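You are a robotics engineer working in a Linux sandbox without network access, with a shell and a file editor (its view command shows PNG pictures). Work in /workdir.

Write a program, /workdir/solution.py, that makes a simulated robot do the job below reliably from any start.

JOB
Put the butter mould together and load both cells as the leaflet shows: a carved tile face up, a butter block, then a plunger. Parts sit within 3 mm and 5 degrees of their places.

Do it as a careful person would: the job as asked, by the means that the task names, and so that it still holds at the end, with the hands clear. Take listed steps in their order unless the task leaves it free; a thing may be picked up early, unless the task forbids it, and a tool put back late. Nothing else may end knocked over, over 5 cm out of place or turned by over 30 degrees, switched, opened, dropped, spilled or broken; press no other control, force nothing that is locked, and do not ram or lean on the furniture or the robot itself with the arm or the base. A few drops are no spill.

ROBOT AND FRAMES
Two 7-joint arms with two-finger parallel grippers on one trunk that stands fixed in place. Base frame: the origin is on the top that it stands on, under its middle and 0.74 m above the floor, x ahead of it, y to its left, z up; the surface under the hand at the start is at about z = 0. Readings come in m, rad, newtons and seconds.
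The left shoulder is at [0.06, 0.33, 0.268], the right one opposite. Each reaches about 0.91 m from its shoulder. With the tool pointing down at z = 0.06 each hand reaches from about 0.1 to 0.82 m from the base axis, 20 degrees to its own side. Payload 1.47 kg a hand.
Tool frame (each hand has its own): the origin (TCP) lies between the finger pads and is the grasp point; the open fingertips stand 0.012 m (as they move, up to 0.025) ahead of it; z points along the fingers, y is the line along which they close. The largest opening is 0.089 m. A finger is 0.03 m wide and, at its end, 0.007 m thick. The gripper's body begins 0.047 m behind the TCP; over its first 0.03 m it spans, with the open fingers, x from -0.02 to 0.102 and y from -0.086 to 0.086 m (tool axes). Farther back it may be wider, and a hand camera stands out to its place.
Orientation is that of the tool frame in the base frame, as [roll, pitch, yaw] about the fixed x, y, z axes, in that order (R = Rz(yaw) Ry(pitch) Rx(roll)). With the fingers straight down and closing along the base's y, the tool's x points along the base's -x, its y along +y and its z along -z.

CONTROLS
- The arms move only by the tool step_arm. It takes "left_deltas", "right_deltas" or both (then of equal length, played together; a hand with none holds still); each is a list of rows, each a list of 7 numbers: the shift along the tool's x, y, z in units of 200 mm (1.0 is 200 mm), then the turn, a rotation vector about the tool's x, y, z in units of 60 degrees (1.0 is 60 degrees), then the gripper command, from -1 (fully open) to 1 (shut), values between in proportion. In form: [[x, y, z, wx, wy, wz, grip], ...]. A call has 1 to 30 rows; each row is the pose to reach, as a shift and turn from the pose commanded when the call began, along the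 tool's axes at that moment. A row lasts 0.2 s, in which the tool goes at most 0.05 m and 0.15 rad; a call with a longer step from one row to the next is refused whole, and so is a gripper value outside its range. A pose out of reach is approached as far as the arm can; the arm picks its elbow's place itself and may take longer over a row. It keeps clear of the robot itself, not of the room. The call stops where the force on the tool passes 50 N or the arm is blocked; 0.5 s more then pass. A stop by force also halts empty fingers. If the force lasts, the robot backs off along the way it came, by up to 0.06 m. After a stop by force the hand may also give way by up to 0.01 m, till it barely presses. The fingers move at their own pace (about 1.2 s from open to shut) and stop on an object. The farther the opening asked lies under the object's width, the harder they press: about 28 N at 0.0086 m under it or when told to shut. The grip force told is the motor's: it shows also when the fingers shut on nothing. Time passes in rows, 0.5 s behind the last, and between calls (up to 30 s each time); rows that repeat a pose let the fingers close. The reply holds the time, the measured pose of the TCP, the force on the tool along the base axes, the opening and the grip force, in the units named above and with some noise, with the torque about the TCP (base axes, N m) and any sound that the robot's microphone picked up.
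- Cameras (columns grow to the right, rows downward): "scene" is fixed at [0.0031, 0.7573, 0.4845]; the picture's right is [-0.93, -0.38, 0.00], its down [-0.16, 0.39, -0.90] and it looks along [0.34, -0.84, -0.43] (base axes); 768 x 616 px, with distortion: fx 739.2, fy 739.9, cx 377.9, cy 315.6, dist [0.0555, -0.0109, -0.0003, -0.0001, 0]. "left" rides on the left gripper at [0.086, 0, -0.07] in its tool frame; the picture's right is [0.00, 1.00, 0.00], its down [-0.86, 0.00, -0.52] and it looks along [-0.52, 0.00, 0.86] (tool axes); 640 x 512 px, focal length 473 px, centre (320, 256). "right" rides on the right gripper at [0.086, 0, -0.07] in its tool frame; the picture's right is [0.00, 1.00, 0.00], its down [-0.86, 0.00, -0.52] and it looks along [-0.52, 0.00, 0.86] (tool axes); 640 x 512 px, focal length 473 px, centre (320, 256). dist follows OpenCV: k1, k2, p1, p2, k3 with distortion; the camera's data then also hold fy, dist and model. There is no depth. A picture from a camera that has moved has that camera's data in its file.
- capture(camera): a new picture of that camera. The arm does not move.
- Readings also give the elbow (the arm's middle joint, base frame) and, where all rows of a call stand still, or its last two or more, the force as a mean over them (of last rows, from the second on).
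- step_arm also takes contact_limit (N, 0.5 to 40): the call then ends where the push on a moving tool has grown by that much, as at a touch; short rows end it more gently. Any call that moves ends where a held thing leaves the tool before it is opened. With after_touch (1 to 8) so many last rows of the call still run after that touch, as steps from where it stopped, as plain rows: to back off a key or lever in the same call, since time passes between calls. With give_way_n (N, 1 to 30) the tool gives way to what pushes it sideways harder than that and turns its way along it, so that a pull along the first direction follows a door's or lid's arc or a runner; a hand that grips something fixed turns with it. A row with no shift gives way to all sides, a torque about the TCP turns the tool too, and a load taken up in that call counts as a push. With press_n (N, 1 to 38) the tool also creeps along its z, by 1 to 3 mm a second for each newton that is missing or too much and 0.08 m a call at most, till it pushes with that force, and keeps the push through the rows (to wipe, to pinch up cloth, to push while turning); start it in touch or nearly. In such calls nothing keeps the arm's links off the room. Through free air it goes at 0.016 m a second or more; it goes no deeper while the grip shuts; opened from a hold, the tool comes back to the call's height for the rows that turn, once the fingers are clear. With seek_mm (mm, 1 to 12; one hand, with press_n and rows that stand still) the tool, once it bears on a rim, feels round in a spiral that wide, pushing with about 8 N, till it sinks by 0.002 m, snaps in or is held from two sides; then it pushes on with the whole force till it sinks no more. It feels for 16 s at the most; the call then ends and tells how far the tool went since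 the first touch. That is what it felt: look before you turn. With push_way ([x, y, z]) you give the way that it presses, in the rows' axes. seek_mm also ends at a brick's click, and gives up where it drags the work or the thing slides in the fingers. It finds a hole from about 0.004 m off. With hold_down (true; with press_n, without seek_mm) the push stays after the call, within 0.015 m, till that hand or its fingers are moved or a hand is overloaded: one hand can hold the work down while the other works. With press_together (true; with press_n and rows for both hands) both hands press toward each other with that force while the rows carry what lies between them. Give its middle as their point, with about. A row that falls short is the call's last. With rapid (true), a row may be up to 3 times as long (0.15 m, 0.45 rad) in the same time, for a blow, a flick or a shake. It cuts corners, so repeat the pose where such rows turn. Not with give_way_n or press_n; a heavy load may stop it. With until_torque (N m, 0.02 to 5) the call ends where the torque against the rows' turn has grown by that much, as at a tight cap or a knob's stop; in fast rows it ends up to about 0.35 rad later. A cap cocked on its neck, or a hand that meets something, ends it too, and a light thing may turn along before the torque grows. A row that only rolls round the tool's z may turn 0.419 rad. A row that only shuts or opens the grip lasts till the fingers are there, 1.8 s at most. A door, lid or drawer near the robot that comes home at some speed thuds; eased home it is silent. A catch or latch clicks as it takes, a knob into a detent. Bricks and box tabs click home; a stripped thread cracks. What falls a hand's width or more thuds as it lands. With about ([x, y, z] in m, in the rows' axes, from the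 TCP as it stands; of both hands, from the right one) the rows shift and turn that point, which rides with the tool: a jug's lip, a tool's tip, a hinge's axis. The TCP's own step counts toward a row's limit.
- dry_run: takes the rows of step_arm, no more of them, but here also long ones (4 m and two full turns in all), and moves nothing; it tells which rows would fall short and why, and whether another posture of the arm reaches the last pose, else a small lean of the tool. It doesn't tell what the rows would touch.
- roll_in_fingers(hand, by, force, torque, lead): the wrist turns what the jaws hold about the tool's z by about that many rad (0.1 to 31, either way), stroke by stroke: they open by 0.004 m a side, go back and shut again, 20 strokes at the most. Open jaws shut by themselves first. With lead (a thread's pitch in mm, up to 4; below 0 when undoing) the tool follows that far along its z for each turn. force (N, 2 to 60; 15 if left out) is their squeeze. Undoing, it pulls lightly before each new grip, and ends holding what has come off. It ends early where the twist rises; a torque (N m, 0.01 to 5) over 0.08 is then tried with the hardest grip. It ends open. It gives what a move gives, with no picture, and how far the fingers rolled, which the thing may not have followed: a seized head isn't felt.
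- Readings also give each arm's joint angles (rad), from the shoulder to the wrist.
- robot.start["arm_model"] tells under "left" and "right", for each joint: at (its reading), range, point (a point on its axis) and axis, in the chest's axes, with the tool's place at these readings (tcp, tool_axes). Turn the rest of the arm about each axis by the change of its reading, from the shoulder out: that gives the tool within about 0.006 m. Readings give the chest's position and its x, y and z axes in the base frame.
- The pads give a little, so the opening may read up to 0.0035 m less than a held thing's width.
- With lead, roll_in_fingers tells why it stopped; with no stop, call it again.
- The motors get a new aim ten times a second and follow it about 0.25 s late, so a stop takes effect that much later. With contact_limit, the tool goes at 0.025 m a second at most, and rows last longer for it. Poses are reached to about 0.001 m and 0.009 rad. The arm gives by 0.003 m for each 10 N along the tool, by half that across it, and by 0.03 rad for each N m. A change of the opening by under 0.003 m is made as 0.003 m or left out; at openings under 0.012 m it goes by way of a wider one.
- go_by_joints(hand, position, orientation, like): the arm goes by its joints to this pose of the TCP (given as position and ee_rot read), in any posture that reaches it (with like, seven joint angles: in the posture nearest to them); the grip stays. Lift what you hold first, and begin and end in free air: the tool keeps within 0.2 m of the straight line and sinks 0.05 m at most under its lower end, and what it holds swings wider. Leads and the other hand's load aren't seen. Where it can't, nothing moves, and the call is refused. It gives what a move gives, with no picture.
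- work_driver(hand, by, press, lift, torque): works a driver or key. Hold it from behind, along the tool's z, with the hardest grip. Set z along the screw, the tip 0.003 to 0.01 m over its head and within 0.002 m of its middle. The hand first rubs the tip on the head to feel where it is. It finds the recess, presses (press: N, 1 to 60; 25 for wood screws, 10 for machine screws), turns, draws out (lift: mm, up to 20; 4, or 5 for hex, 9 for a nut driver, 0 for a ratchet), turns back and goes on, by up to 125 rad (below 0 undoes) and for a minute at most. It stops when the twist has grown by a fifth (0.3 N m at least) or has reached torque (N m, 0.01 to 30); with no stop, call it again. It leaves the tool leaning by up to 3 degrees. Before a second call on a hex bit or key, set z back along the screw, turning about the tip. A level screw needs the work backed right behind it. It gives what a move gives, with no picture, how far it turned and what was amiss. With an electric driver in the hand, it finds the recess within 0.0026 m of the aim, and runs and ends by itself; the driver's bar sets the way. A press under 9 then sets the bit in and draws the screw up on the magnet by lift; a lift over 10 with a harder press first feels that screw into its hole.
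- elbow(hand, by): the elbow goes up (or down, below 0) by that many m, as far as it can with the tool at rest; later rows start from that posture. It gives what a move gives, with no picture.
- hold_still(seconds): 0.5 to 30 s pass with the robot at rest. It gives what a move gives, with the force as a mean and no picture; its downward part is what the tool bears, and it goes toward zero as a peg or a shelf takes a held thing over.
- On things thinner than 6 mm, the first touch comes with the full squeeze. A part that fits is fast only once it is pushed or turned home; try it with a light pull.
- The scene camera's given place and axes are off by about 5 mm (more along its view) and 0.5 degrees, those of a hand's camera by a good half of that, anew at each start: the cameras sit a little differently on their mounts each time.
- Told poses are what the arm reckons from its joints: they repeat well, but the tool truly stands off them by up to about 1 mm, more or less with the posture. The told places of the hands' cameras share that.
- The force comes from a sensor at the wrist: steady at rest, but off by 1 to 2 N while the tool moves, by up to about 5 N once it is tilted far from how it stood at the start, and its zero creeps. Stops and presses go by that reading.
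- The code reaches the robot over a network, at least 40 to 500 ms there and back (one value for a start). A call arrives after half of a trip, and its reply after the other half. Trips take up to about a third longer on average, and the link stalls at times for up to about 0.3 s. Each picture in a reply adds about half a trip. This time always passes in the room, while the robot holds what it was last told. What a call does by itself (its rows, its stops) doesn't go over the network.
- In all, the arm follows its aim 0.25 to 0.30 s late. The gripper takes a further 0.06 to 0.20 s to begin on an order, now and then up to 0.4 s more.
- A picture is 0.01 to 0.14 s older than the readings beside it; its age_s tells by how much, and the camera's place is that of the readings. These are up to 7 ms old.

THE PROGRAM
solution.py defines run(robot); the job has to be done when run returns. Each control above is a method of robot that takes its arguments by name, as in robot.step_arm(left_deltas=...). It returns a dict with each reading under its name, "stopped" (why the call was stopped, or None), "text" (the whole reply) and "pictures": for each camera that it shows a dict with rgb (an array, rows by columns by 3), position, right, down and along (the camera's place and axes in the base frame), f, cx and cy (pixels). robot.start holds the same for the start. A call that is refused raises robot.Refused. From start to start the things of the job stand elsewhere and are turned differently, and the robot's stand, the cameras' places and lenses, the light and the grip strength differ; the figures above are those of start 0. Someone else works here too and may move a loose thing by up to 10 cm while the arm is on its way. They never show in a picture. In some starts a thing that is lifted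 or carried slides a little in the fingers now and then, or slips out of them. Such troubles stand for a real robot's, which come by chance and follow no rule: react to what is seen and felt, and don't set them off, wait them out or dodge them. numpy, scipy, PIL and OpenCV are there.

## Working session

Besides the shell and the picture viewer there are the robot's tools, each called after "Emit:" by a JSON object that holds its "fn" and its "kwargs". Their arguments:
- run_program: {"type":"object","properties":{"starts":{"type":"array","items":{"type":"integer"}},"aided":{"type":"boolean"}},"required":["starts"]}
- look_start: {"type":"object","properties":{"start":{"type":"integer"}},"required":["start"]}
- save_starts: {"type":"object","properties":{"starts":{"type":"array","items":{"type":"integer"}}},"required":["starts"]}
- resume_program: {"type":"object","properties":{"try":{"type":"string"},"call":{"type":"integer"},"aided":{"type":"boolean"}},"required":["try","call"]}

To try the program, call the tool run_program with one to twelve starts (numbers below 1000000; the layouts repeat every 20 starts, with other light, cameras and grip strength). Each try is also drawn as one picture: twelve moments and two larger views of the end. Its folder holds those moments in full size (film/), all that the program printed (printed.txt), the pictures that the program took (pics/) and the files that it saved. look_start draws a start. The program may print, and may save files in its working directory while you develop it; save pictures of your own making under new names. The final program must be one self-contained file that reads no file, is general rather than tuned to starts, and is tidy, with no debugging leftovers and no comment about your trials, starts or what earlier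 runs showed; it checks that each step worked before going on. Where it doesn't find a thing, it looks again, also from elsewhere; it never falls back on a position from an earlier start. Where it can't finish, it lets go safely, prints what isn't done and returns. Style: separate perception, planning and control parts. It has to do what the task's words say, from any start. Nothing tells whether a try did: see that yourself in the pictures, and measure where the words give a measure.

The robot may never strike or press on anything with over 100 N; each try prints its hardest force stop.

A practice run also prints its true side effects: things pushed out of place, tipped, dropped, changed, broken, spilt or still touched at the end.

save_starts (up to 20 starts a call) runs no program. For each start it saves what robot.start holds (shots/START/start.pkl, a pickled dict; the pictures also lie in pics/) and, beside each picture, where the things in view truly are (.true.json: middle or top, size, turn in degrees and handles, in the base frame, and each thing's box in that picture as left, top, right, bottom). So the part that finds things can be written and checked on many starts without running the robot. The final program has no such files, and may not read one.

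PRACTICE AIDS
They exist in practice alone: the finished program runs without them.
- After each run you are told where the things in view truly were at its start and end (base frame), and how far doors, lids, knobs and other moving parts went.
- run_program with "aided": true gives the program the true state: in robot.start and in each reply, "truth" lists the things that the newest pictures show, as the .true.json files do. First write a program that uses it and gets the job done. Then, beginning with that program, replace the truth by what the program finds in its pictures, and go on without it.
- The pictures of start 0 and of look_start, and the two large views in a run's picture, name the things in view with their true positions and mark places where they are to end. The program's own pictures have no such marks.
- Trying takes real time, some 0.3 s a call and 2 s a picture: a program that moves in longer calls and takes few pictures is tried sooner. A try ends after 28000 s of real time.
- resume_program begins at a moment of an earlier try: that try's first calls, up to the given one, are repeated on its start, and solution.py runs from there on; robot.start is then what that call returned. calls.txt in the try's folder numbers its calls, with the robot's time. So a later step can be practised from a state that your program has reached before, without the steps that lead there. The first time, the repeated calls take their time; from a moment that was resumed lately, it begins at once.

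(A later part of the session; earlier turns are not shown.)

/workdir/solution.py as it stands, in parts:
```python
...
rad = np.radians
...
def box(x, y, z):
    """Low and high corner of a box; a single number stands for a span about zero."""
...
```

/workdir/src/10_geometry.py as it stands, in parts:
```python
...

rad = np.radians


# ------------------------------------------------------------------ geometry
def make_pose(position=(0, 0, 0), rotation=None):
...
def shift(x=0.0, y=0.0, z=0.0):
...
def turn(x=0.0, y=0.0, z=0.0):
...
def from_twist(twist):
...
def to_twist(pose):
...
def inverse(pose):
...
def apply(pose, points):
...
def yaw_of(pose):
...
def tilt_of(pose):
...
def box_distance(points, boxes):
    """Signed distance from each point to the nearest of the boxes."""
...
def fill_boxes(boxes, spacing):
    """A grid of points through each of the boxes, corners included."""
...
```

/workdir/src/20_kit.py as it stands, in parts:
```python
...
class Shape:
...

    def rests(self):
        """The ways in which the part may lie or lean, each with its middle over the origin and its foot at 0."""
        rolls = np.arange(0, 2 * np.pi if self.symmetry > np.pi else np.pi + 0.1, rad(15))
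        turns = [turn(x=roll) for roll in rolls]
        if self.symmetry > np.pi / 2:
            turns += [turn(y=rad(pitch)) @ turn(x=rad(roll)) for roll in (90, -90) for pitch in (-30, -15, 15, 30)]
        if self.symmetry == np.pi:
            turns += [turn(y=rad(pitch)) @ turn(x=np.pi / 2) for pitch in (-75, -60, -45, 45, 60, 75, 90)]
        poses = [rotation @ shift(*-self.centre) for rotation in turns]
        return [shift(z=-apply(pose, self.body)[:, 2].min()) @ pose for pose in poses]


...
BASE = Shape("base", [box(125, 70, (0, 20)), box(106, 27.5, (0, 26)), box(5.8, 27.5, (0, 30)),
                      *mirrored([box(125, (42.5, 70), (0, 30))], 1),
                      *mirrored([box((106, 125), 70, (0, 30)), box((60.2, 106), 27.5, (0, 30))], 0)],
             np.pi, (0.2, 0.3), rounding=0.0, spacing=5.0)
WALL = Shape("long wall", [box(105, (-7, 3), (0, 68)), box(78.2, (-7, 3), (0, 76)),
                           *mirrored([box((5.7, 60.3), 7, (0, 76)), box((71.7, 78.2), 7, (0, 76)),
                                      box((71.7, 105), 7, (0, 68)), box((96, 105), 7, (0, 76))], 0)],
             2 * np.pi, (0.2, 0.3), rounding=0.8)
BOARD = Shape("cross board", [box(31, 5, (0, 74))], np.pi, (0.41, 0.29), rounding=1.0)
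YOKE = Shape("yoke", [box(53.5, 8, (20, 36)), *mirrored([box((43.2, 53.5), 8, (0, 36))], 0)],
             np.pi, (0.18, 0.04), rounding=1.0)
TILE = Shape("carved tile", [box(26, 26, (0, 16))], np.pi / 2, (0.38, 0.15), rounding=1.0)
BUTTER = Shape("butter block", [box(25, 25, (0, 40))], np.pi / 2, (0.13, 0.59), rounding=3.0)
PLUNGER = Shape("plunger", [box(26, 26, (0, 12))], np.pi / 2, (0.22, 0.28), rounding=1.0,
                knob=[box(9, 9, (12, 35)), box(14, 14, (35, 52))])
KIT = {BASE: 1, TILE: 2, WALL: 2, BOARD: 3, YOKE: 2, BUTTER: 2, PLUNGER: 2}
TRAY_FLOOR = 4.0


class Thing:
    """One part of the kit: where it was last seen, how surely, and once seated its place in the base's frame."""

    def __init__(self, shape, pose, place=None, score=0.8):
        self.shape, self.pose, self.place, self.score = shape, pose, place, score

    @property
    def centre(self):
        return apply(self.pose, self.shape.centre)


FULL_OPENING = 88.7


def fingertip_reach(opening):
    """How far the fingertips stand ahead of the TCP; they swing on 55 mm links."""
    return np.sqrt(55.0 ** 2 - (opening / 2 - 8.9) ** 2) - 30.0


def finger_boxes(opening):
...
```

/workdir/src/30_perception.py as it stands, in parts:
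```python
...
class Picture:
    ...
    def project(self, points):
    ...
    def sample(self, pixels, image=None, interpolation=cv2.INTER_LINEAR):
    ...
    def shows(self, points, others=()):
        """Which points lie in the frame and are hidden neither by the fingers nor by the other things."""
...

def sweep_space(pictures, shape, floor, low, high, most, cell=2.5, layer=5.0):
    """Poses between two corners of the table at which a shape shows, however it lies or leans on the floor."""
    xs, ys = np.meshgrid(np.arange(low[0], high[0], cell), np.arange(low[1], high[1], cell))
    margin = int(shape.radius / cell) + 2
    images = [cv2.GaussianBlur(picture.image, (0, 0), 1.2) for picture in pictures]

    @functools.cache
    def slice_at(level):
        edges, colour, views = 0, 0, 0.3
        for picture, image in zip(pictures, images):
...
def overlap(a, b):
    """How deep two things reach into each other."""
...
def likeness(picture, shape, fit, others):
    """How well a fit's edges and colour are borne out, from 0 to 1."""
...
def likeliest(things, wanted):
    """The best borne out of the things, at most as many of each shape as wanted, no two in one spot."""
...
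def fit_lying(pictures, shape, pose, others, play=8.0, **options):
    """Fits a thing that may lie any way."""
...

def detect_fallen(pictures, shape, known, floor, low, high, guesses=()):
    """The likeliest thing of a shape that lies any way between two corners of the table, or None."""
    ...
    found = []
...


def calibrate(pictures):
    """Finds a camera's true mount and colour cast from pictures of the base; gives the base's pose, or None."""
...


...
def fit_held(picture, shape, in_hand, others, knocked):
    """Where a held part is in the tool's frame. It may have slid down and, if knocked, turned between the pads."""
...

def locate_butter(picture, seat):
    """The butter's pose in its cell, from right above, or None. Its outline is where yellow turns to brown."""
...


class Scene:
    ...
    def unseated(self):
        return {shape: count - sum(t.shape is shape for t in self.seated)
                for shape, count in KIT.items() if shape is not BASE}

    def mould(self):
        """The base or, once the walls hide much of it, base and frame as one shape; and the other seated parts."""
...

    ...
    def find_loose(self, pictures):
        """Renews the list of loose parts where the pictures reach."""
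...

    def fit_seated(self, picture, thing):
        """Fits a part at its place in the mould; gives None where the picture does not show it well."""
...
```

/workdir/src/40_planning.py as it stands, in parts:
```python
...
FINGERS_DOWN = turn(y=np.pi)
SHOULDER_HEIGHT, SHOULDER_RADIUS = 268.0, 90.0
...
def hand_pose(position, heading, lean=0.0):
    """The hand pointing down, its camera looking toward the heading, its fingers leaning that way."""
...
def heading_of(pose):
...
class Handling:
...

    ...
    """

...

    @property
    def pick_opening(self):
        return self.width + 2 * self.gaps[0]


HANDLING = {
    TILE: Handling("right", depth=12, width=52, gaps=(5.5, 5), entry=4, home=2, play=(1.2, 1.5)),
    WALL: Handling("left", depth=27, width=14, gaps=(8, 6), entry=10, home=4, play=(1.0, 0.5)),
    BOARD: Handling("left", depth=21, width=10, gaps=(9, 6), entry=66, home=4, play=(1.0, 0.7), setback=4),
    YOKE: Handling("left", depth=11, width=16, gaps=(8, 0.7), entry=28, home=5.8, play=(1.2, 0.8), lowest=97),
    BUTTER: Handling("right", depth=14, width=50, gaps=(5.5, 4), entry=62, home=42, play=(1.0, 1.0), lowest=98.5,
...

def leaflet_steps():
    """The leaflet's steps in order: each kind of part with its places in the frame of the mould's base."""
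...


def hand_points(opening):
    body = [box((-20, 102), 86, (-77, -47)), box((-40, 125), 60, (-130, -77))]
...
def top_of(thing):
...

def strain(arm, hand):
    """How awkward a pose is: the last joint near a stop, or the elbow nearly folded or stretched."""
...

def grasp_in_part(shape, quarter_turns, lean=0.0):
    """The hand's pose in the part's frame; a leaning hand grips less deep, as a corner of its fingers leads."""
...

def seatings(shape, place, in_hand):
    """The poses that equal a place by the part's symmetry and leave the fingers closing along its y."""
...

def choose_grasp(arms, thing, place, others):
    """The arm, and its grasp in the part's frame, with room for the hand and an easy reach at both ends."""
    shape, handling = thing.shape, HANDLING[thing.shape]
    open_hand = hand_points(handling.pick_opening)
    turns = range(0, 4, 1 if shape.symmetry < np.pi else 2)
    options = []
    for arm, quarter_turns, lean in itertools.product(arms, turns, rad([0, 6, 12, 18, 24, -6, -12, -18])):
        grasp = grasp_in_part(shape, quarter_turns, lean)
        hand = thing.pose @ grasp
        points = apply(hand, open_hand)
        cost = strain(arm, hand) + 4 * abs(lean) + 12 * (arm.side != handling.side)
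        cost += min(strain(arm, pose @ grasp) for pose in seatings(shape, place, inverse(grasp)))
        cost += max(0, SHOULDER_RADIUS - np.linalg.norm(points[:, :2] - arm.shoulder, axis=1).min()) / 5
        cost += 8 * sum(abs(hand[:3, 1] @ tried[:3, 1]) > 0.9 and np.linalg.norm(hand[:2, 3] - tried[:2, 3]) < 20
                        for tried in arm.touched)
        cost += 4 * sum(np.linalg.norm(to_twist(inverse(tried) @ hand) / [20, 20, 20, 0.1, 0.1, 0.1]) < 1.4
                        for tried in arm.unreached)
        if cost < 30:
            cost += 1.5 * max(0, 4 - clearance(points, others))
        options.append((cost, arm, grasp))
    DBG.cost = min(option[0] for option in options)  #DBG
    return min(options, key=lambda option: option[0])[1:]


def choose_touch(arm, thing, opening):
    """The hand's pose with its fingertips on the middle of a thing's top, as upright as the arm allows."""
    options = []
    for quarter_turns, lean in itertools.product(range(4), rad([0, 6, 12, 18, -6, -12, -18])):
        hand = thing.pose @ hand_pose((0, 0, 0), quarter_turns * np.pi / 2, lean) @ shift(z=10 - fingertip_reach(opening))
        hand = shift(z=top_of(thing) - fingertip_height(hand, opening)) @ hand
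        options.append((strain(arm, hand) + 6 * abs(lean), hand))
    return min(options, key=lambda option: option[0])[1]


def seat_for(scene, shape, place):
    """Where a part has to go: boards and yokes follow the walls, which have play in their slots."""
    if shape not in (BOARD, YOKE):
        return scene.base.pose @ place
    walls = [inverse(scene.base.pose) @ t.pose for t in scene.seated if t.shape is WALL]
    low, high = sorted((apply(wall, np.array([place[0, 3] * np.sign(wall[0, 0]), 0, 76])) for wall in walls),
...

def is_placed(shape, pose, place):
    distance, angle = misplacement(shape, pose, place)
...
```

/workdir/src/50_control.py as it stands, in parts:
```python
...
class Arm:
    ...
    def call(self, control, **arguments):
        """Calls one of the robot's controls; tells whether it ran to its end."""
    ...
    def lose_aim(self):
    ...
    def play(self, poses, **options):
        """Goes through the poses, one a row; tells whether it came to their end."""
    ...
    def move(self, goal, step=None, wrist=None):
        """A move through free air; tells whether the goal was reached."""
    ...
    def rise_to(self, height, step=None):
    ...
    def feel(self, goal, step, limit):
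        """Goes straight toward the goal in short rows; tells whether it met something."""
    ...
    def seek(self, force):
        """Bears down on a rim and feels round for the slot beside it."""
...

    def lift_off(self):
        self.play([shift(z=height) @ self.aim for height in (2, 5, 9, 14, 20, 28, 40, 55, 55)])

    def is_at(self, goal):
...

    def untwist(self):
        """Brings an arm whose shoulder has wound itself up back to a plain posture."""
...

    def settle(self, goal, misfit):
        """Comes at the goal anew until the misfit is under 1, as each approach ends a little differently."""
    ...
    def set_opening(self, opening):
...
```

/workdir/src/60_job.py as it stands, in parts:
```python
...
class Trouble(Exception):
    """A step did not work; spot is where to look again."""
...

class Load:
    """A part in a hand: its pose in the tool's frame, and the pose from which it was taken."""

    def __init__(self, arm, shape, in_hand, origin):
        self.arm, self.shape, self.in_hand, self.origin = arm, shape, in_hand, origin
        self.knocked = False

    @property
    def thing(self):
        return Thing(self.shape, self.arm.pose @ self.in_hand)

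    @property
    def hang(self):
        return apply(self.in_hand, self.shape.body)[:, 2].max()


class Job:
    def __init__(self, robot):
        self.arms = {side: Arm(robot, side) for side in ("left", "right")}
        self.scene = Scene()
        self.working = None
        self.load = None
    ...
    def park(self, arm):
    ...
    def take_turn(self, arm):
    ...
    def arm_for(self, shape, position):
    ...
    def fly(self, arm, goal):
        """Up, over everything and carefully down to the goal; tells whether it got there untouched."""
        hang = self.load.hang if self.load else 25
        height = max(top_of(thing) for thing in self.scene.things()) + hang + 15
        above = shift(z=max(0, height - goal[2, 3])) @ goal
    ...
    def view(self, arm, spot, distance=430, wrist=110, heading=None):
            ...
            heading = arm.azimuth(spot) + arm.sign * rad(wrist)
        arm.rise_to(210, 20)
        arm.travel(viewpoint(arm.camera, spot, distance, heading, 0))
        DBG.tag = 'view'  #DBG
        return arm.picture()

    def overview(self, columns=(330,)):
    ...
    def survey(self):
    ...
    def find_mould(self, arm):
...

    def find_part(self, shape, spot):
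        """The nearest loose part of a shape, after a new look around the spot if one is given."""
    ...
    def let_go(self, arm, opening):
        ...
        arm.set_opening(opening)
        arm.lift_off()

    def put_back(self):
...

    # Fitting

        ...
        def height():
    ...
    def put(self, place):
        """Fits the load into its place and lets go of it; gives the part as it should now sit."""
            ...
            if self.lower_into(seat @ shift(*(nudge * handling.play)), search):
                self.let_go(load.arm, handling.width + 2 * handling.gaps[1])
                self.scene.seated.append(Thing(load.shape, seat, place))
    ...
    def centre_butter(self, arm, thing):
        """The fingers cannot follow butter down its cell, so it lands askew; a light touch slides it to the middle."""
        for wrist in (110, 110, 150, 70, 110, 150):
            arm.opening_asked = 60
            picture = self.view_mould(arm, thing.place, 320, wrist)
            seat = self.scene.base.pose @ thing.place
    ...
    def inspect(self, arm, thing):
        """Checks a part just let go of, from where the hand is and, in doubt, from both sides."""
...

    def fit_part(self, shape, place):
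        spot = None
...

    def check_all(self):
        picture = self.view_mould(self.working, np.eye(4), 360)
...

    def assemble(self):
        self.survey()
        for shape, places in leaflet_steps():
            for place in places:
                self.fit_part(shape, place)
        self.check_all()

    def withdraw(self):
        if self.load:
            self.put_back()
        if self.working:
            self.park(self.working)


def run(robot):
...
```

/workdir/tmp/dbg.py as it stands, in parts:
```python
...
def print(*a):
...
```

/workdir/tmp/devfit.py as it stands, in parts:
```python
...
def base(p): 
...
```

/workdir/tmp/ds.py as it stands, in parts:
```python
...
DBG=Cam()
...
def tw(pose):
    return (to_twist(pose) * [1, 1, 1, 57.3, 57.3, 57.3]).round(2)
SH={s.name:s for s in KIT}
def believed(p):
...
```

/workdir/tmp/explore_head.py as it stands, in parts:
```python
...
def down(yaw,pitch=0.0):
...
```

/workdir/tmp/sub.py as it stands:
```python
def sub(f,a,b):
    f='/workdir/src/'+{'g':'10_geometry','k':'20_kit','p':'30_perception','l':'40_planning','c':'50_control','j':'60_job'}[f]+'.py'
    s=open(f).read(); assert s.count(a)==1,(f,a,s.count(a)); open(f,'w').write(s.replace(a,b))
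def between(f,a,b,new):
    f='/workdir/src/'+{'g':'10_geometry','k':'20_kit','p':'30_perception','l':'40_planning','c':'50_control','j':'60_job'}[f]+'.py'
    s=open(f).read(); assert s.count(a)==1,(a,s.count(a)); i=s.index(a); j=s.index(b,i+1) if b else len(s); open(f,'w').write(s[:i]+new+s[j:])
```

View /workdir/tmp/m1.png

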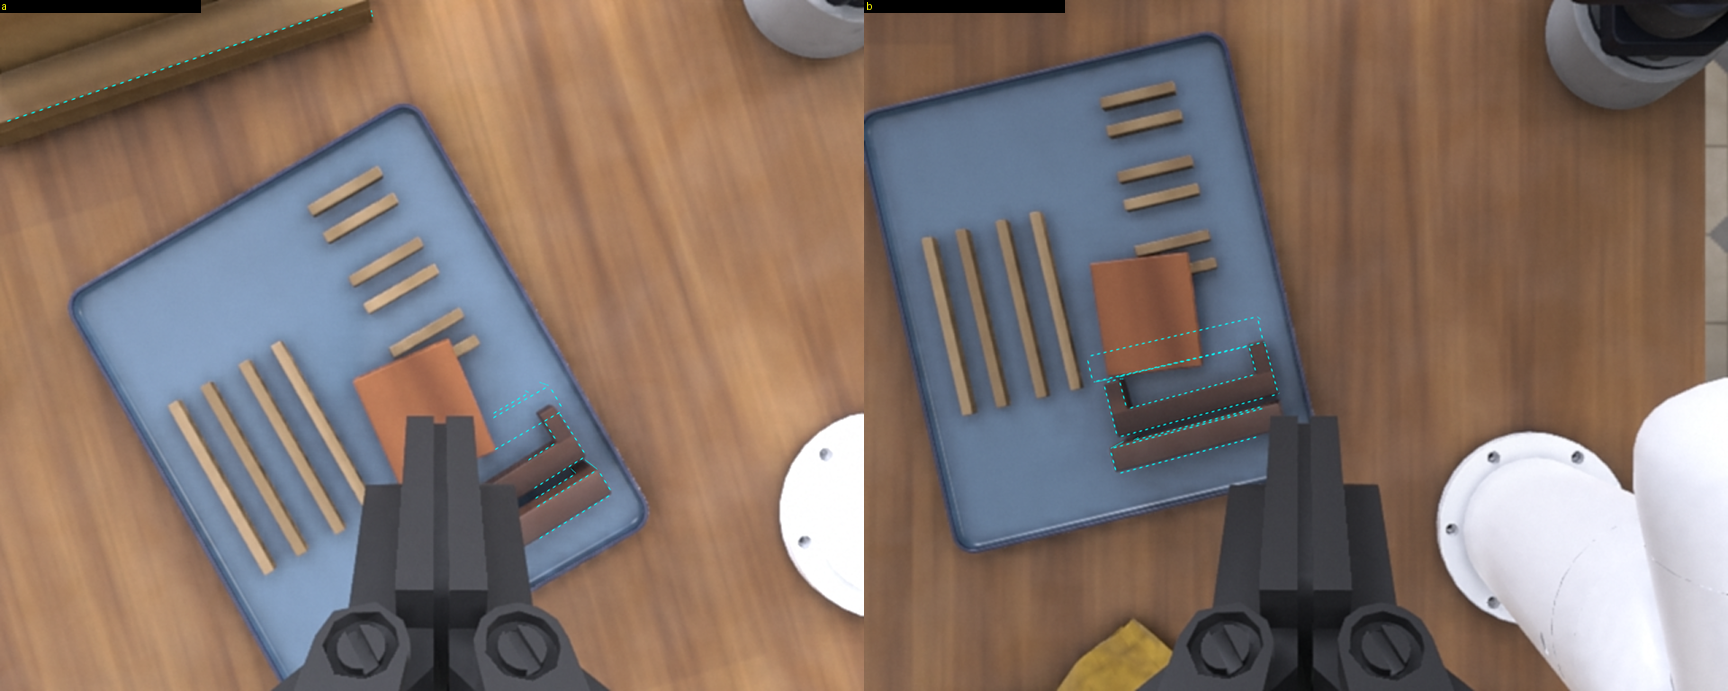

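```bash
cd /workdir && cp -r src tmp/src_v1 && cat > tmp/e1.py <<'E'
import sys; sys.path.insert(0,'/workdir/tmp')
from sub import *
# ---------------- kit
sub('k','''    def rests(self):''','''    def turned_over(self, pose):
        return pose @ shift(z=self.high[2]) @ turn(x=np.pi)

    def rests(self):''')
sub('k','''        return apply(self.pose, self.shape.centre)
''','''        return apply(self.pose, self.shape.centre)

    @property
    def body(self):
        return apply(self.pose, self.shape.body)

    @property
    def upright(self):
        return tilt_of(self.pose) < rad(3)
''')
# ---------------- perception
between('p','def detect_fallen(','def calibrate(','''def detect_fallen(pictures, shape, known, floor, guesses):
    """Things of a shape that two or more of the pictures show lying any way, apart from the known things."""
    poses = [pose for pose in sweep_space(pictures, shape, floor, 150)
             if all(overlap(Thing(shape, pose), other) < 2.5 for other in known)]
    found = []
    for pose in [*guesses, *poses[:15]]:
        showing = [picture for picture in pictures if picture.shows(apply(pose, shape.points), known).mean() > 0.2]
        if len(showing) > 1:
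            fit = fit_lying(showing, shape, pose, known, reaches=(8, 6, 4, 3, 2, 2))
            pose = shape.turned_over(fit.pose) if len(shape.boxes) == 1 and fit.pose[2, 2] < 0 else fit.pose
            thing = Thing(shape, pose, score=np.median([likeness(each, shape, fit, known) for each in showing]))
            if thing.score > 0.45: print('   fallen?', thing.centre.round(), round(np.degrees(tilt_of(pose))), round(fit.support, 2), round(thing.score, 2), fit.count)  #DBG
            if fit.count > 0.2 * len(shape.points) and all(overlap(thing, other) < 1 for other in known):
                found.append(thing)
    return found


''')
sub('p','''def sweep_space(pictures, shape, floor, low, high, most, cell=2.5, layer=5.0):
    """Poses between two corners of the table at which a shape shows, however it lies or leans on the floor."""
    xs, ys = np.meshgrid(np.arange(low[0], high[0], cell), np.arange(low[1], high[1], cell))
''','''def sweep_space(pictures, shape, floor, most, cell=2.5, layer=5.0):
    """Poses at which a shape shows in pictures from above, however it lies or leans on a floor of that height."""
    eyes = np.array([picture.pose[:2, 3] for picture in pictures])
    xs, ys = np.meshgrid(*[np.arange(low - 180, high + 180, cell) for low, high in zip(eyes.min(0), eyes.max(0))])
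''')
sub('p','''    def fit_seated(self''','''    def find_fallen(self, pictures, shape):
        """Adds the parts of a shape that have fallen over, onto the mould or into a place of theirs."""
        free = self.free_places(shape)
        known = [thing for thing in self.things() if thing.shape is not shape or thing in self.seated]
        for floor in (3, 14, 30, 98):
            found = detect_fallen(pictures, shape, known, floor, [self.base.pose @ place for place in free])
            fallen = [thing for thing in found if not thing.upright or thing.pose[2, 3] > 8]
            self.loose = likeliest(self.loose + fallen, self.unseated())
            if sum(thing.shape is shape for thing in self.loose) == len(free):
                break
        for place, thing in itertools.product(free, [thing for thing in self.loose if thing.shape is shape]):
            if is_placed(shape, thing.pose, self.base.pose @ place, 5.0 if shape is BUTTER else 3.0):
                self.loose.remove(thing)
                self.seated.append(Thing(shape, self.base.pose @ place, place))
        print('fallen', [(t.shape.name[-4:], t.centre.round().astype(int).tolist(), round(np.degrees(tilt_of(t.pose))), round(float(t.score), 2)) for t in self.loose if t.shape is shape])  #DBG

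    def fit_seated(self''')
sub('p','''    def mould(self):''','''    def free_places(self, shape):
        return [place for place in LEAFLET[shape] if not any(thing.place is place for thing in self.seated)]

    def mould(self):''')
sub('p','def locate_butter(','''def carving_of(picture, pose):
    """How much fine pattern the upper face of a tile shows, as a share of its brightness."""
    across = np.arange(-19, 19.1, 0.5)
    face = picture.sample(picture.project(apply(pose, np.dstack([*np.meshgrid(across, across), np.full((77, 77), 16)]))))
    shade = np.log(face.sum(2) + 24)
    return float(np.std(cv2.GaussianBlur(shade, (0, 0), 1.5) - cv2.GaussianBlur(shade, (0, 0), 5)))


def locate_butter(''')
# leaflet and placement tests belong to the kit
between('l','def leaflet_steps():','def hand_points','')
s=open('/workdir/src/40_planning.py').read(); i=s.index('def is_placed'); open('/workdir/src/40_planning.py','w').write(s[:i].rstrip()+'\n')
sub('k','''TRAY_FLOOR = 4.0
''','''TRAY_FLOOR = 4.0

# The leaflet's steps in order: each kind of part with its places in the frame of the base.
LEAFLET = {TILE: [shift(x, 0, 26) for x in (-33, 33)],
           WALL: [shift(0, -35, 20), shift(0, 35, 20) @ turn(z=np.pi)],
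           BOARD: [shift(x, 0, 30) @ turn(z=np.pi / 2) for x in (0, -66, 66)],
           YOKE: [shift(x, 0, 68) @ turn(z=np.pi / 2) for x in (-87.1, 87.1)],
           BUTTER: [shift(x, 0, 42) for x in (-33, 33)],
           PLUNGER: [shift(x, 0, 82) for x in (-33, 33)]}


def misplacement(shape, pose, place):
    """Distance of a part's middle from its place, and its least turn against it."""
    errors = [inverse(place @ turn(z=angle)) @ pose for angle in np.arange(0, 2 * np.pi - 0.1, shape.symmetry)]
    return (np.linalg.norm(apply(pose, shape.centre) - apply(place, shape.centre)),
            min(np.linalg.norm(to_twist(error)[3:]) for error in errors))


def is_placed(shape, pose, place, tolerance=3.0):
    distance, angle = misplacement(shape, pose, place)
    return distance < tolerance and angle < rad(5)
''')
sub('k','''KIT = {BASE: 1, TILE: 2, WALL: 2, BOARD: 3, YOKE: 2, BUTTER: 2, PLUNGER: 2}
''','')
sub('p','''        return {shape: count - sum(t.shape is shape for t in self.seated)
                for shape, count in KIT.items() if shape is not BASE}
''','''        return {shape: len(self.free_places(shape)) for shape in LEAFLET}
''')
# ---------------- planning
sub('l','''
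    @property
    def pick_opening(self):
        return self.width + 2 * self.gaps[0]
''','')
between('l','def hand_points(','def strain(','''def hand_boxes(opening):
    return np.vstack([finger_boxes(opening), [box((-20, 102), 86, (-77, -47)), box((-40, 125), 60, (-130, -77))]])


@functools.cache
def hand_points(opening):
    boxes = hand_boxes(opening)
    return np.vstack([fill_boxes(boxes[:-2], 6.0), fill_boxes(boxes[-2:], 14.0)])


def clearance(points, things):
    """The least distance of the points from the table and from the things."""
    near = [t for t in things if np.linalg.norm(points[::20] - t.centre, axis=1).min() < t.shape.radius + 40]
    return min([points[:, 2].min()] + [box_distance(apply(inverse(t.pose), points), t.shape.boxes).min() for t in near])


def fingertip_height(hand, opening):
    return apply(hand, hand_points(opening))[:, 2].min()


''')
between('l','def grasp_in_part(','def seatings(','''class Grasp:
    """A hand's pose in a part's frame, with the part's width between the pads and a cost for a poor hold."""

    def __init__(self, shape, pose, width, cost, fitting):
        self.pose, self.width, self.cost, self.fitting = pose, width, cost, fitting
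        self.opened = min(width + 2 * HANDLING[shape].gaps[0], FULL_OPENING - 1)
        self.closed = max(0, width - HANDLING[shape].squeeze)


def fitting_grasps(shape, leans=rad([0, 6, 12, 18, 24, -6, -12, -18]), slides=(0,)):
    """The grasps from above with which a part can be fitted; a leaning hand grips less deep, as a corner leads."""
    handling = HANDLING[shape]
    grasps = []
    for angle, lean, slide in itertools.product(np.arange(0, 6, min(shape.symmetry, np.pi)), leans, slides):
        fingertips = shift(z=shape.high[2] - handling.depth + 11 * abs(np.sin(lean))) @ turn(z=angle)
        pose = fingertips @ hand_pose((handling.setback + slide, 0, 0), 0, lean) @ shift(z=-fingertip_reach(handling.width))
        grasps.append(Grasp(shape, pose, handling.width, 4 * abs(lean) + abs(slide) / 10, fitting=True))
    return grasps


def lifting_grasps(thing):
    """Grasps on two opposite faces of a fallen part, from those of its sides that face upward."""
    shape, grasps = thing.shape, []
    solid = fill_boxes(shape.boxes, 2.0)
    for axes in Rotation.create_group("O").as_matrix():
        points = solid @ axes
        if (thing.pose[:3, :3] @ axes)[2, 2] > -0.69:
            continue
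        for x, spare in itertools.product(np.arange(points[:, 0].min(), points[:, 0].max(), 6.0), (2, 5)):
            band = points[np.abs(points[:, 0] - x) < 15]
            tip = min(band[:, 2].min() + 22, band[:, 2].max() - spare)
            held = band[band[:, 2] <= tip]
            if tip - band[:, 2].min() < 4.9:
                continue
            low, high = held[:, 1].min(), held[:, 1].max()
            pads = [held[np.abs(held[:, 1] - side) < 0.5, 0] for side in (low, high)]
            hold = min(pad.max() for pad in pads) - max(pad.min() for pad in pads)
            if high - low < 78 and hold > 7:
                pose = make_pose(rotation=axes) @ shift(x, (low + high) / 2, tip - fingertip_reach(high - low))
                off_centre = abs(x - shape.centre @ axes[:, 0])
                grasps.append(Grasp(shape, pose, high - low, 20 / hold + off_centre / 20 + spare / 4, fitting=False))
    return grasps


def choose_taking_grasp(shape, giving, opening):
    """The fitting grasp that keeps clear of another hand, posed in the part's frame; None if none does."""
    options = []
    for grasp in fitting_grasps(shape, leans=[0], slides=(0, -5, 5, -10, 10) if shape in (WALL, YOKE) else (0,)):
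        room = box_distance(apply(inverse(giving) @ grasp.pose, hand_points(grasp.opened)), hand_boxes(opening)).min()
        if room > 3 and giving[:3, 2] @ grasp.pose[:3, 2] < 0.5:
            options.append((grasp.cost - min(room, 12) / 4, grasp))
    return min(options, key=lambda option: option[0], default=(0, None))[1]


def meeting_poses(shape, left, right):
    """Poses of a part in mid-air at which two hands, posed in its frame, come at it each from its own side."""
    across = right[:3, 2] - left[:3, 2]
    upward = -(right[:3, 2] + left[:3, 2])
    opposed = np.linalg.norm(upward) < 0.5
    upward = left[:3, 0] + right[:3, 0] if opposed else upward
    rotation = Rotation.align_vectors([[0, 1, 0], [0, 0, 1]], [across, upward])[0].as_matrix()
    return [shift(340, 0, 300) @ turn(y=rad(pitch)) @ make_pose(rotation=rotation) @ shift(*-shape.centre)
            for pitch in ((0, 90, -90, 180) if opposed else (0, -20, -40, 20))]


''')
between('l','def choose_grasp(','def choose_touch(','''def choose_grasp(arms, thing, place, others):
    """The arm and the grasp with room for the hand and an easy reach at both ends, or None for a part out of reach.

    A fallen part may need a grasp from which the other hand takes it over.
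    """
    shape = thing.shape
    grasps = [grasp for grasp in fitting_grasps(shape) if (thing.pose @ grasp.pose)[2, 2] < -0.69]
    if not thing.upright:
        grasps += [grasp for grasp in lifting_grasps(thing) if choose_taking_grasp(shape, grasp.pose, grasp.opened)]
    options = []
    for arm, grasp in itertools.product(arms, grasps):
        hand = thing.pose @ grasp.pose
        points = apply(hand, hand_points(grasp.opened))
        cost = strain(arm, hand) + grasp.cost + 12 * (arm.side != HANDLING[shape].side)
        if grasp.fitting:
            cost += min(strain(arm, pose @ grasp.pose) for pose in seatings(shape, place, inverse(grasp.pose)))
        else:
            cost += 6 + 2 * max(0, thing.body[:, 2].min() + 1 - fingertip_height(hand, grasp.width))
        cost += max(0, SHOULDER_RADIUS - np.linalg.norm(points[:, :2] - arm.shoulder, axis=1).min()) / 5
        cost += 8 * sum(abs(hand[:3, 1] @ tried[:3, 1]) > 0.9 and np.linalg.norm(hand[:2, 3] - tried[:2, 3]) < 20
                        for tried in arm.touched)
        cost += 4 * sum(np.linalg.norm(to_twist(inverse(tried) @ hand) / [20, 20, 20, 0.1, 0.1, 0.1]) < 1.4
                        for tried in arm.unreached)
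        if cost < 60:
            options.append((cost + 1.5 * max(0, 4 - clearance(points, others)), arm, grasp))
    DBG.cost = min([option[0] for option in options] + [99])  #DBG
    return min(options, key=lambda option: option[0], default=None)


def approach_of(thing, grasp, outward):
    """The way back from a grasp that is nearest to outward, and how far along it the fingertips clear the part."""
    hand = thing.pose @ grasp.pose
    way = outward - (outward @ hand[:3, 1]) * hand[:3, 1]
    way /= np.linalg.norm(way)
    fingers = apply(hand, fill_boxes(finger_boxes(grasp.width), 40.0))
    return way, (thing.body @ way).max() - (fingers @ way).min()


''')
sub('l','top_of(thing) - fingertip_height','thing.body[:, 2].max() - fingertip_height')
# ---------------- control
between('c','    def untwist(self):','    def settle(','''    def swing_to(self, goal):
        """Goes by its joints to a pose high in the air, in a plain posture; tells whether it got there."""
        self.call(self.robot.go_by_joints, hand=self.side, position=(goal[:3, 3] / 1000).tolist(),
                  orientation=Rotation.from_matrix(goal[:3, :3]).as_euler("xyz").tolist(),
                  like=[0.2, 0, 0, 2.1, 0, 1, -1])
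        self.lose_aim()
        return np.linalg.norm(to_twist(inverse(goal) @ self.pose) / [9, 9, 9, 0.1, 0.1, 0.1]) < 1

    def swing_home(self):
        self.swing_to(hand_pose((380, 250 * self.sign, 300), rad(110) * self.sign))

    def untwist(self):
        """Brings an arm whose shoulder has wound itself up back to a plain posture."""
        joints = self.reading[self.side + "_joint angles"]
        if max(abs(joints[0]), abs(joints[2])) > 2.2 and self.rise_to(280):
            print('untwist', joints)  #DBG
            self.swing_home()

''')
sub('c','''    def lift_off(self):
        self.play([shift(z=height) @ self.aim for height in (2, 5, 9, 14, 20, 28, 40, 55, 55)])
''','''    def back_off(self, way=UP):
        self.play([shift(*(distance * way)) @ self.aim for distance in (2, 5, 9, 14, 20, 28, 40, 55, 55)])
''')
sub('g','rad = np.radians\n','rad = np.radians\nUP = np.array([0.0, 0.0, 1.0])\n')
# ---------------- job
between('j','class Load:','class Job:','''class Load:
    """A part in a hand: the grasp, the part's pose in the tool's frame, and a pose in which it can be set down."""

    def __init__(self, arm, shape, grasp, in_hand, origin):
        self.arm, self.shape, self.grasp, self.in_hand, self.origin = arm, shape, grasp, in_hand, origin
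        self.knocked = False

    @property
    def thing(self):
        return Thing(self.shape, self.arm.pose @ self.in_hand)

    @property
    def hang(self):
        return max(25, apply(self.in_hand, self.shape.body)[:, 2].max())

    @property
    def held(self):
        return self.arm.gripping and abs(self.arm.opening - self.grasp.width) < 5


''')
sub('j','max(top_of(thing) for thing','max(thing.body[:, 2].max() for thing')
sub('j','''        arm.rise_to(210, 20)
''','''        arm.rise_to(210, 20)
        if not self.load:
            arm.opening_asked = FULL_OPENING
''')
sub('j','''            arm.opening_asked = 60
''','')
between('j','    def find_part(','    # Fitting','''    def look_round(self, shape, spot):
        """Renews what is known of the loose parts about a spot; one of that shape may have fallen there."""
        arm = self.arm_for(shape, spot)
        self.take_turn(arm)
        spot = np.array([np.clip(spot[0], 230, 430), spot[1]])
        pictures = [self.view(arm, spot + aside, 400) for aside in ([0, 0], [55, 75], [55, -75], [-75, 0])]
        self.scene.find_loose(pictures)
        self.scene.find_fallen(pictures, shape)

    def find_part(self, shape):
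        """A loose part of a shape, the nearest to the mould first; None if none is missing there any more."""
        scene = self.scene
        for columns in ((330,), (220, 440), (170, 290, 410), None):
            things = [thing for thing in scene.loose if thing.shape is shape]
            if things or not scene.free_places(shape):
                return min(things, key=lambda thing: np.linalg.norm(thing.centre - scene.base.centre), default=None)
            if columns:
                pictures = self.overview(columns)
                scene.find_loose(pictures)
                if not any(thing.shape is shape for thing in scene.loose):
                    scene.find_fallen(pictures, shape)
        raise Trouble("no %s is to be found" % shape.name)

    # Picking

    def confirm(self, arm, thing, play, least):
        """Corrects a part's pose from close by; gives how far it was off."""
        picture, others = arm.picture(), self.scene.things(thing)
        fitter = fit_resting if thing.upright else fit_lying
        starts = [thing.pose, thing.pose @ turn(z=np.pi)] if thing.shape is WALL and thing.upright else [thing.pose]
        fits = [fitter([picture], thing.shape, pose, others, play, reaches=(12, 8, 5, 3, 3)) for pose in starts]
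        fit = max(fits, key=lambda fit: fit.support)
        print('  ', DBG.tag, tw(inverse(thing.pose) @ fit.pose), [round(f.support, 2) for f in fits], fit.count)  #DBG
        if fit.support < least:
            raise Trouble("the %s is not where it was seen" % thing.shape.name, thing.centre)
        before, thing.pose = thing.centre, fit.pose
        return np.linalg.norm((thing.centre - before)[:2])

    def close_in(self, arm, thing, grasp, outward):
        """From a little way off, brings the open fingers round a part, looking at it on the way."""
        name, before = thing.shape.name, thing.pose
        DBG.tag = 'hover'  #DBG
        self.confirm(arm, thing, 8 if thing.upright else 2, 0.55)
        if thing.pose[:3, 0] @ before[:3, 0] < 0:
            grasp.pose = turn(z=np.pi) @ grasp.pose
        hand = thing.pose @ grasp.pose
        way, depth = approach_of(thing, grasp, outward)
        arm.move(shift(*(way * (depth + 12))) @ hand)
        if arm.feel(hand, 4, 5):
            swing = fingertip_reach(grasp.width) - fingertip_reach(grasp.opened)
            if (arm.pose[:3, 3] - hand[:3, 3]) @ way + swing > 5:
                arm.touched.append(hand)
                raise Trouble("the fingers met something beside the %s" % name, thing.centre)
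            arm.move(shift(*(way * (swing + 1))) @ arm.aim)
        elif not arm.is_at(hand):
            arm.unreached.append(hand)
            raise Trouble("the hand did not reach the %s" % name, thing.centre)
        DBG.tag = 'down'  #DBG
        if self.confirm(arm, thing, 2 if thing.upright else 1, 0.45) > 3:
            raise Trouble("the %s has moved" % name, thing.centre)

    def grip(self, arm, thing, grasp, outward):
        """Grips a part from a little way off and gives the load; if that fails, the open hand backs off."""
        try:
            self.close_in(arm, thing, grasp, outward)
            arm.set_opening(grasp.closed)
            print('   shut', round(arm.opening, 1), arm.reading[arm.side + '_gripper_force'], arm.force, tw(inverse(thing.pose @ grasp.pose) @ arm.pose), arm.reading[arm.side + '_joint angles'])  #DBG
            off = to_twist(inverse(thing.pose @ grasp.pose) @ arm.pose) * [1, 0, 1, 0, 1, 0]
            load = Load(arm, thing.shape, grasp, inverse(grasp.pose @ from_twist(off)), thing.pose)
            if not load.held:
                arm.touched.append(arm.pose)
                raise Trouble("the fingers did not close on the %s" % thing.shape.name, thing.centre)
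            return load
        except Trouble:
            arm.set_opening(grasp.opened)
            arm.back_off(approach_of(thing, grasp, outward)[0])
            raise

    def pick(self, thing, place):
        """Takes a loose part so that it can be fitted."""
        shape = thing.shape
        choice = choose_grasp(self.arms.values(), thing, place, self.scene.things(thing))
        if choice is None:
            raise Trouble("no hand can take the %s as it lies" % shape.name, thing.centre)
        _, arm, grasp = choice
        self.take_turn(arm)
        print(shape.name, arm.side, 'at', arm.reading['clock'], 'picture', DBG.n, 'cost', round(DBG.cost, 1), 'lean', round(np.degrees(tilt_of(thing.pose @ grasp.pose @ FINGERS_DOWN))), 'wrist', round(np.degrees(arm.wrist_for(thing.pose @ grasp.pose))), 'r', round(np.linalg.norm(thing.centre[:2] - arm.shoulder)), 'width', grasp.width, grasp.fitting)  #DBG
        hand = thing.pose @ grasp.pose
        way, depth = approach_of(thing, grasp, UP)
        arm.opening_asked = grasp.opened
        if not self.fly(arm, shift(*(way * (depth + 25))) @ hand):
            arm.unreached.append(hand)
            raise Trouble("the way to the %s is not free" % shape.name, thing.centre)
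        self.load = self.grip(arm, thing, grasp, UP)
        self.load.knocked = not thing.upright
        self.scene.loose.remove(thing)
        arm.move(shift(*(14 * way)) @ arm.aim, 5)
        self.check_load()
        if not grasp.fitting:
            self.hand_over()

    def hand_over(self):
        """Rights the load: the other hand takes it in mid-air with a fitting grasp."""
        load = self.load
        giver, shape = load.arm, load.shape
        taker = next(arm for arm in self.arms.values() if arm is not giver)
        giving = inverse(load.in_hand)
        grasp = choose_taking_grasp(shape, giving, load.grasp.width + 6)
        if grasp is None:
            raise Trouble("the other hand cannot take the %s" % shape.name, load.origin[:3, 3])
        giver.rise_to(280, 20)
        self.check_load()
        taker.rise_to(280)
        taker.set_opening(grasp.opened)
        try:
            for pose in meeting_poses(shape, *((giving, grasp.pose) if giver.side == "left" else (grasp.pose, giving))):
                if giver.swing_to(pose @ giving) and taker.swing_to(pose @ grasp.pose @ shift(z=-130)):
                    break
            else:
                raise Trouble("the hands cannot meet", load.origin[:3, 3])
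            self.check_load()
            thing, outward = load.thing, -taker.pose[:3, 2]
            way, depth = approach_of(thing, grasp, outward)
            taker.move(shift(*(way * (depth + 25))) @ thing.pose @ grasp.pose, 20)
            self.load = self.grip(taker, thing, grasp, outward)
            lay = Thing(shape, load.origin)
            self.load.origin = shift(*lay.centre[:2], lay.body[:, 2].min()) @ turn(z=yaw_of(lay.pose))
            self.load.knocked = True
            giver.set_opening(min(load.grasp.width + 6, FULL_OPENING))
        except Trouble as trouble:
            raise Trouble(str(trouble), trouble.spot if self.load is None else load.origin[:3, 3])
        finally:
            self.working = self.load.arm if self.load else giver
            empty = taker if self.working is giver else giver
            empty.back_off(-empty.pose[:3, 2])
            empty.move(empty.aim @ shift(z=-60))
            empty.swing_home()
            self.park(empty)
            self.working.swing_home()
        self.check_load()

    def check_load(self):
        load = self.load
        if not load.held:
            spot = load.thing.centre
            print('LOST', load.shape.name, spot.round(), load.arm.opening, load.arm.reading['clock'])  #DBG
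            self.let_go(load.grasp.width + 2 * HANDLING[load.shape].gaps[1])
            raise Trouble("the %s slipped out of the fingers" % load.shape.name, spot)

    def look_at_load(self):
        """Measures the held part's pose in the hand; gives the picture."""
        load = self.load
        self.check_load()
        DBG.tag = 'over'  #DBG
        picture = load.arm.picture()
        fit = fit_held(picture, load.shape, load.in_hand, self.scene.things(), load.knocked and load.shape is not BUTTER)
        if fit.support > 0.45:
            load.in_hand = fit.pose
        return picture

    def let_go(self, opening):
        load, self.load = self.load, None
        load.arm.set_opening(opening)
        load.arm.back_off(approach_of(load.thing, load.grasp, UP)[0])

    def put_back(self):
        """Sets the held part down where it was taken from."""
        load = self.load
        goal = load.origin @ inverse(load.in_hand)
        if self.fly(load.arm, shift(z=20) @ goal):
            load.arm.feel(shift(z=-6) @ goal, 2, 4)
            if load.arm.pose[2, 3] - goal[2, 3] > 3 and load.shape in (WALL, BOARD) and load.grasp.fitting:
                load.arm.seek(5)
        self.scene.loose.append(load.thing)
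        self.let_go(load.grasp.opened)

''')
sub('j','self.let_go(load.arm, handling.width + 2 * handling.gaps[1])','self.let_go(handling.width + 2 * handling.gaps[1])')
sub('j','            arm.lift_off()\n','            arm.back_off()\n')
between('j','    def fit_part(','    def check_all','''    def fit_next(self, shape):
        """Fits one more part of a shape, or gets things back in order after a trouble."""
        try:
            thing = self.find_part(shape)
        except Trouble as trouble:
            raise Stuck(trouble)
        if thing is None:
            return
        place = self.scene.free_places(shape)[0]
        try:
            self.pick(thing, self.scene.base.pose @ place)
            thing = self.put(place)
            if shape is not BUTTER:
                self.inspect(self.working, thing)
        except Trouble as trouble:
            print("Trying again:", trouble)
            if self.load:
                self.put_back()
            if trouble.spot is None:
                self.find_mould(self.working)
            else:
                self.look_round(shape, trouble.spot)

'''.replace('''        try:
            thing = self.find_part(shape)
        except Trouble as trouble:
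            raise Stuck(trouble)
''','''        thing = self.find_part(shape)
'''))
between('j','    def assemble(','    def withdraw','''    def assemble(self):
        self.survey()
        for shape, places in LEAFLET.items():
            for _ in range(len(places) + 7):
                if self.scene.free_places(shape):
                    self.fit_next(shape)
            if self.scene.free_places(shape):
                raise Trouble("the %s could not be fitted" % shape.name)
            for thing in self.scene.seated if shape is BUTTER else ():
                if thing.shape is BUTTER:
                    self.centre_butter(self.working, thing)
        self.check_all()

''')
E
python3 tmp/e1.py && sed -i 's/^SH={s.name:s for s in KIT}/KIT=[BASE,*LEAFLET]; leaflet_steps=LEAFLET.items\nSH={s.name:s for s in KIT}/' tmp/ds.py && cat > tmp/resume.py <<'E'

import glob
def run(robot):
    robot.start['pictures'] = {s: robot.capture(camera=s)['pictures'][s] for s in ('left', 'right')}
    job = Job(robot)
    files = sorted(glob.glob('/workdir/runs/%s/p*.pkl' % RESUME[0]))[:RESUME[1]]
    for f in files:
        d = pickle.load(open(f, 'rb')); job.arms[d['side']].camera.mount = d['mount']; job.arms[d['side']].camera.cast = d.get('cast', np.zeros(2))
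    SH = {s.name: s for s in [BASE, *LEAFLET]}; s = job.scene
    for n, pose, seated in d['things']:
        t = Thing(SH[n], make_pose(pose[:3, 3], Rotation.from_matrix(pose[:3, :3]).as_matrix()))
        if n == 'base': s.base = t
        elif seated:
            t.place = min(LEAFLET[t.shape], key=lambda pl: np.linalg.norm((s.base.pose @ pl)[:3, 3] - pose[:3, 3])); s.seated.append(t)
        else: s.loose.append(t)
    job.working = job.arms[d['side']]
    job.working.opening_asked = job.working.opening
    job.survey = lambda: None
    try:
        globals().get('prepare', lambda job: None)(job)
        job.assemble(); print('Done')
    except Trouble as trouble:
        print('Not done', trouble)
    job.withdraw()
E
cat > tmp/t20.py <<'E'
import sys,glob; sys.path.insert(0,'/workdir/tmp')
from ds import *
class A:
    def __init__(s,side): s.side=side; s.sign=1 if side=='left' else -1; s.shoulder=np.array([60.,330*s.sign]); s.touched=[]; s.unreached=[]
    def azimuth(s,p): w=np.asarray(p)[:2]-s.shoulder; return np.arctan2(w[1],w[0])
    def wrist_for(s,pose): return (s.sign*(heading_of(pose)-s.azimuth(pose[:3,3]))+rad(15))%(2*np.pi)-rad(15)
arms=[A('left'),A('right')]
for shape in LEAFLET:
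    for name,R in (('side',turn(x=np.pi/2)),('side-',turn(x=-np.pi/2)),('lean30',turn(x=rad(30))),('lean60',turn(x=rad(60))),('end',turn(y=np.pi/2)),('over',turn(x=np.pi)),('111',turn(x=rad(111)))):
        if name=='111' and shape is not PLUNGER: continue
        t=Thing(shape,turn(z=0.4)@R); t.pose=shift(330,250*(1 if HANDLING[shape].side=='left' else -1),4-t.body[:,2].min())@t.pose
        t0=time.time(); c=choose_grasp(arms,t,shift(350,0,30),[])
        if c is None: print(shape.name,name,'NONE'); continue
        g=c[2]; k=None if g.fitting else choose_taking_grasp(shape,g.pose,g.width+6)
        print(shape.name[-6:],name,'%.1f'%c[0],c[1].side[0],g.fitting,g.width,apply(g.pose,np.array([0,0,fingertip_reach(g.width)])).round(),k and (k.pose[:3,3].round(),round(float(box_distance(apply(inverse(g.pose)@k.pose,hand_points(k.opened)),hand_boxes(g.width+6)).min()))),'%.1fs'%(time.time()-t0))
E
python3 tmp/t20.py
```

```text
d tile side 7.5 r False 16.000000000000004 [-2.  4.  8.] (array([-0., -0., 26.]), 14) 0.3s
d tile side- 7.6 r False 16.000000000000004 [-2. -4.  8.] (array([ 0.,  0., 26.]), 14) 0.3s
d tile lean30 0.7 r True 52 [0. 0. 4.] None 0.4s
d tile lean60 1.9 r True 52 [0. 0. 7.] None 0.3s
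d tile end 7.6 r False 16.0 [-4. -2.  8.] (array([ 0., -0., 26.]), 14) 0.3s
d tile over 7.5 r False 52.0 [-2.  0. 14.] (array([-0., -0., 26.]), 19) 0.4s
g wall side 9.6 l False 76.00000000000001 [-39.  -5.  38.] (array([10., -0., 74.]), 9) 2.1s
g wall side- 9.6 l False 76.00000000000001 [39.  5. 38.] (array([-10.,   0.,  74.]), 9) 2.2s
g wall lean30 0.9 l True 14 [ 0.  0. 49.] None 2.1s
g wall lean60 10.7 l False 76.00000000000001 [39. -2. 38.] (array([-10.,   0.,  74.]), 9) 2.2s
g wall end 7.8 l False 14.000000000000004 [-83.   0.  36.] (array([-0.,  0., 74.]), 33) 1.0s
g wall over 7.8 l False 14.0 [ 3.  0. 22.] (array([-0.,  0., 74.]), 27) 2.2s
 board side 8.2 l False 62.0 [ 0. -3. 18.] (array([ 4.,  0., 78.]), 5) 0.3s
 board side- 7.3 l False 62.0 [ 0.  3. 38.] (array([ 4.,  0., 78.]), 14) 0.3s
 board lean30 0.9 l True 10 [ 4.  0. 53.] None 0.2s
 board lean60 10.2 l False 62.0 [ 0. -3. 18.] (array([ 4.,  0., 78.]), 5) 0.3s
 board end 8.0 l False 10.000000000000002 [-9.  0. 32.] (array([-4.,  0., 78.]), 6) 0.2s
 board over 7.7 l False 10.0 [-1.  0. 22.] (array([ 4.,  0., 78.]), 31) 0.2s
yoke side 11.0 l False 36.00000000000001 [-42.  -6.  18.] (array([10., -0., 50.]), 13) 0.9s
yoke side- 11.0 l False 36.00000000000001 [42.  6. 18.] (array([-10.,   0.,  50.]), 12) 0.9s
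yoke lean30 0.9 l True 16 [ 0.  0. 25.] None 1.0s
yoke lean60 14.3 l False 36.00000000000001 [42. -3. 18.] (array([-10.,   0.,  50.]), 12) 0.8s
yoke end 7.7 l False 16.000000000000004 [-32.   0.  18.] (array([ 0., -0., 50.]), 16) 0.6s
yoke over 8.9 l False 16.0 [24.  0. 34.] (array([-10.,   0.,  50.]), 4) 1.1s
 block side 7.5 r False 40.00000000000001 [-1.  3. 20.] (array([-0., -0., 49.]), 14) 0.4s
 block side- 7.5 r False 40.00000000000001 [-1. -3. 20.] (array([ 0.,  0., 49.]), 14) 0.4s
 block lean30 0.6 r True 50 [ 0.  0. 26.] None 0.4s
 block lean60 2.0 r True 50 [ 0.  0. 29.] None 0.4s
 block end 7.5 r False 40.0 [-3. -1. 20.] (array([ 0., -0., 49.]), 14) 0.4s
 block over 7.5 r False 50.0 [-1.  0. 22.] (array([-0., -0., 49.]), 20) 0.5s
lunger side 7.6 r False 52.000000000000014 [-2.  4. 26.] (array([-0., -0., 56.]), 4) 0.4s
lunger side- 7.6 r False 52.000000000000014 [-2. -4. 26.] (array([ 0.,  0., 56.]), 4) 0.4s
lunger lean30 0.6 r True 28 [ 0.  0. 31.] None 0.4s
lunger lean60 2.0 r True 28 [ 0.  0. 34.] None 0.4s
lunger end 7.6 r False 52.0 [-4. -2. 26.] (array([ 0., -0., 56.]), 4) 0.4s
lunger over 7.5 r False 52.0 [-2.  0. 22.] (array([-0., -0., 56.]), 18) 0.5s
lunger 111 7.6 r False 52.000000000000014 [-2.  4. 26.] (array([-0., -0., 56.]), 4) 0.4s
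```

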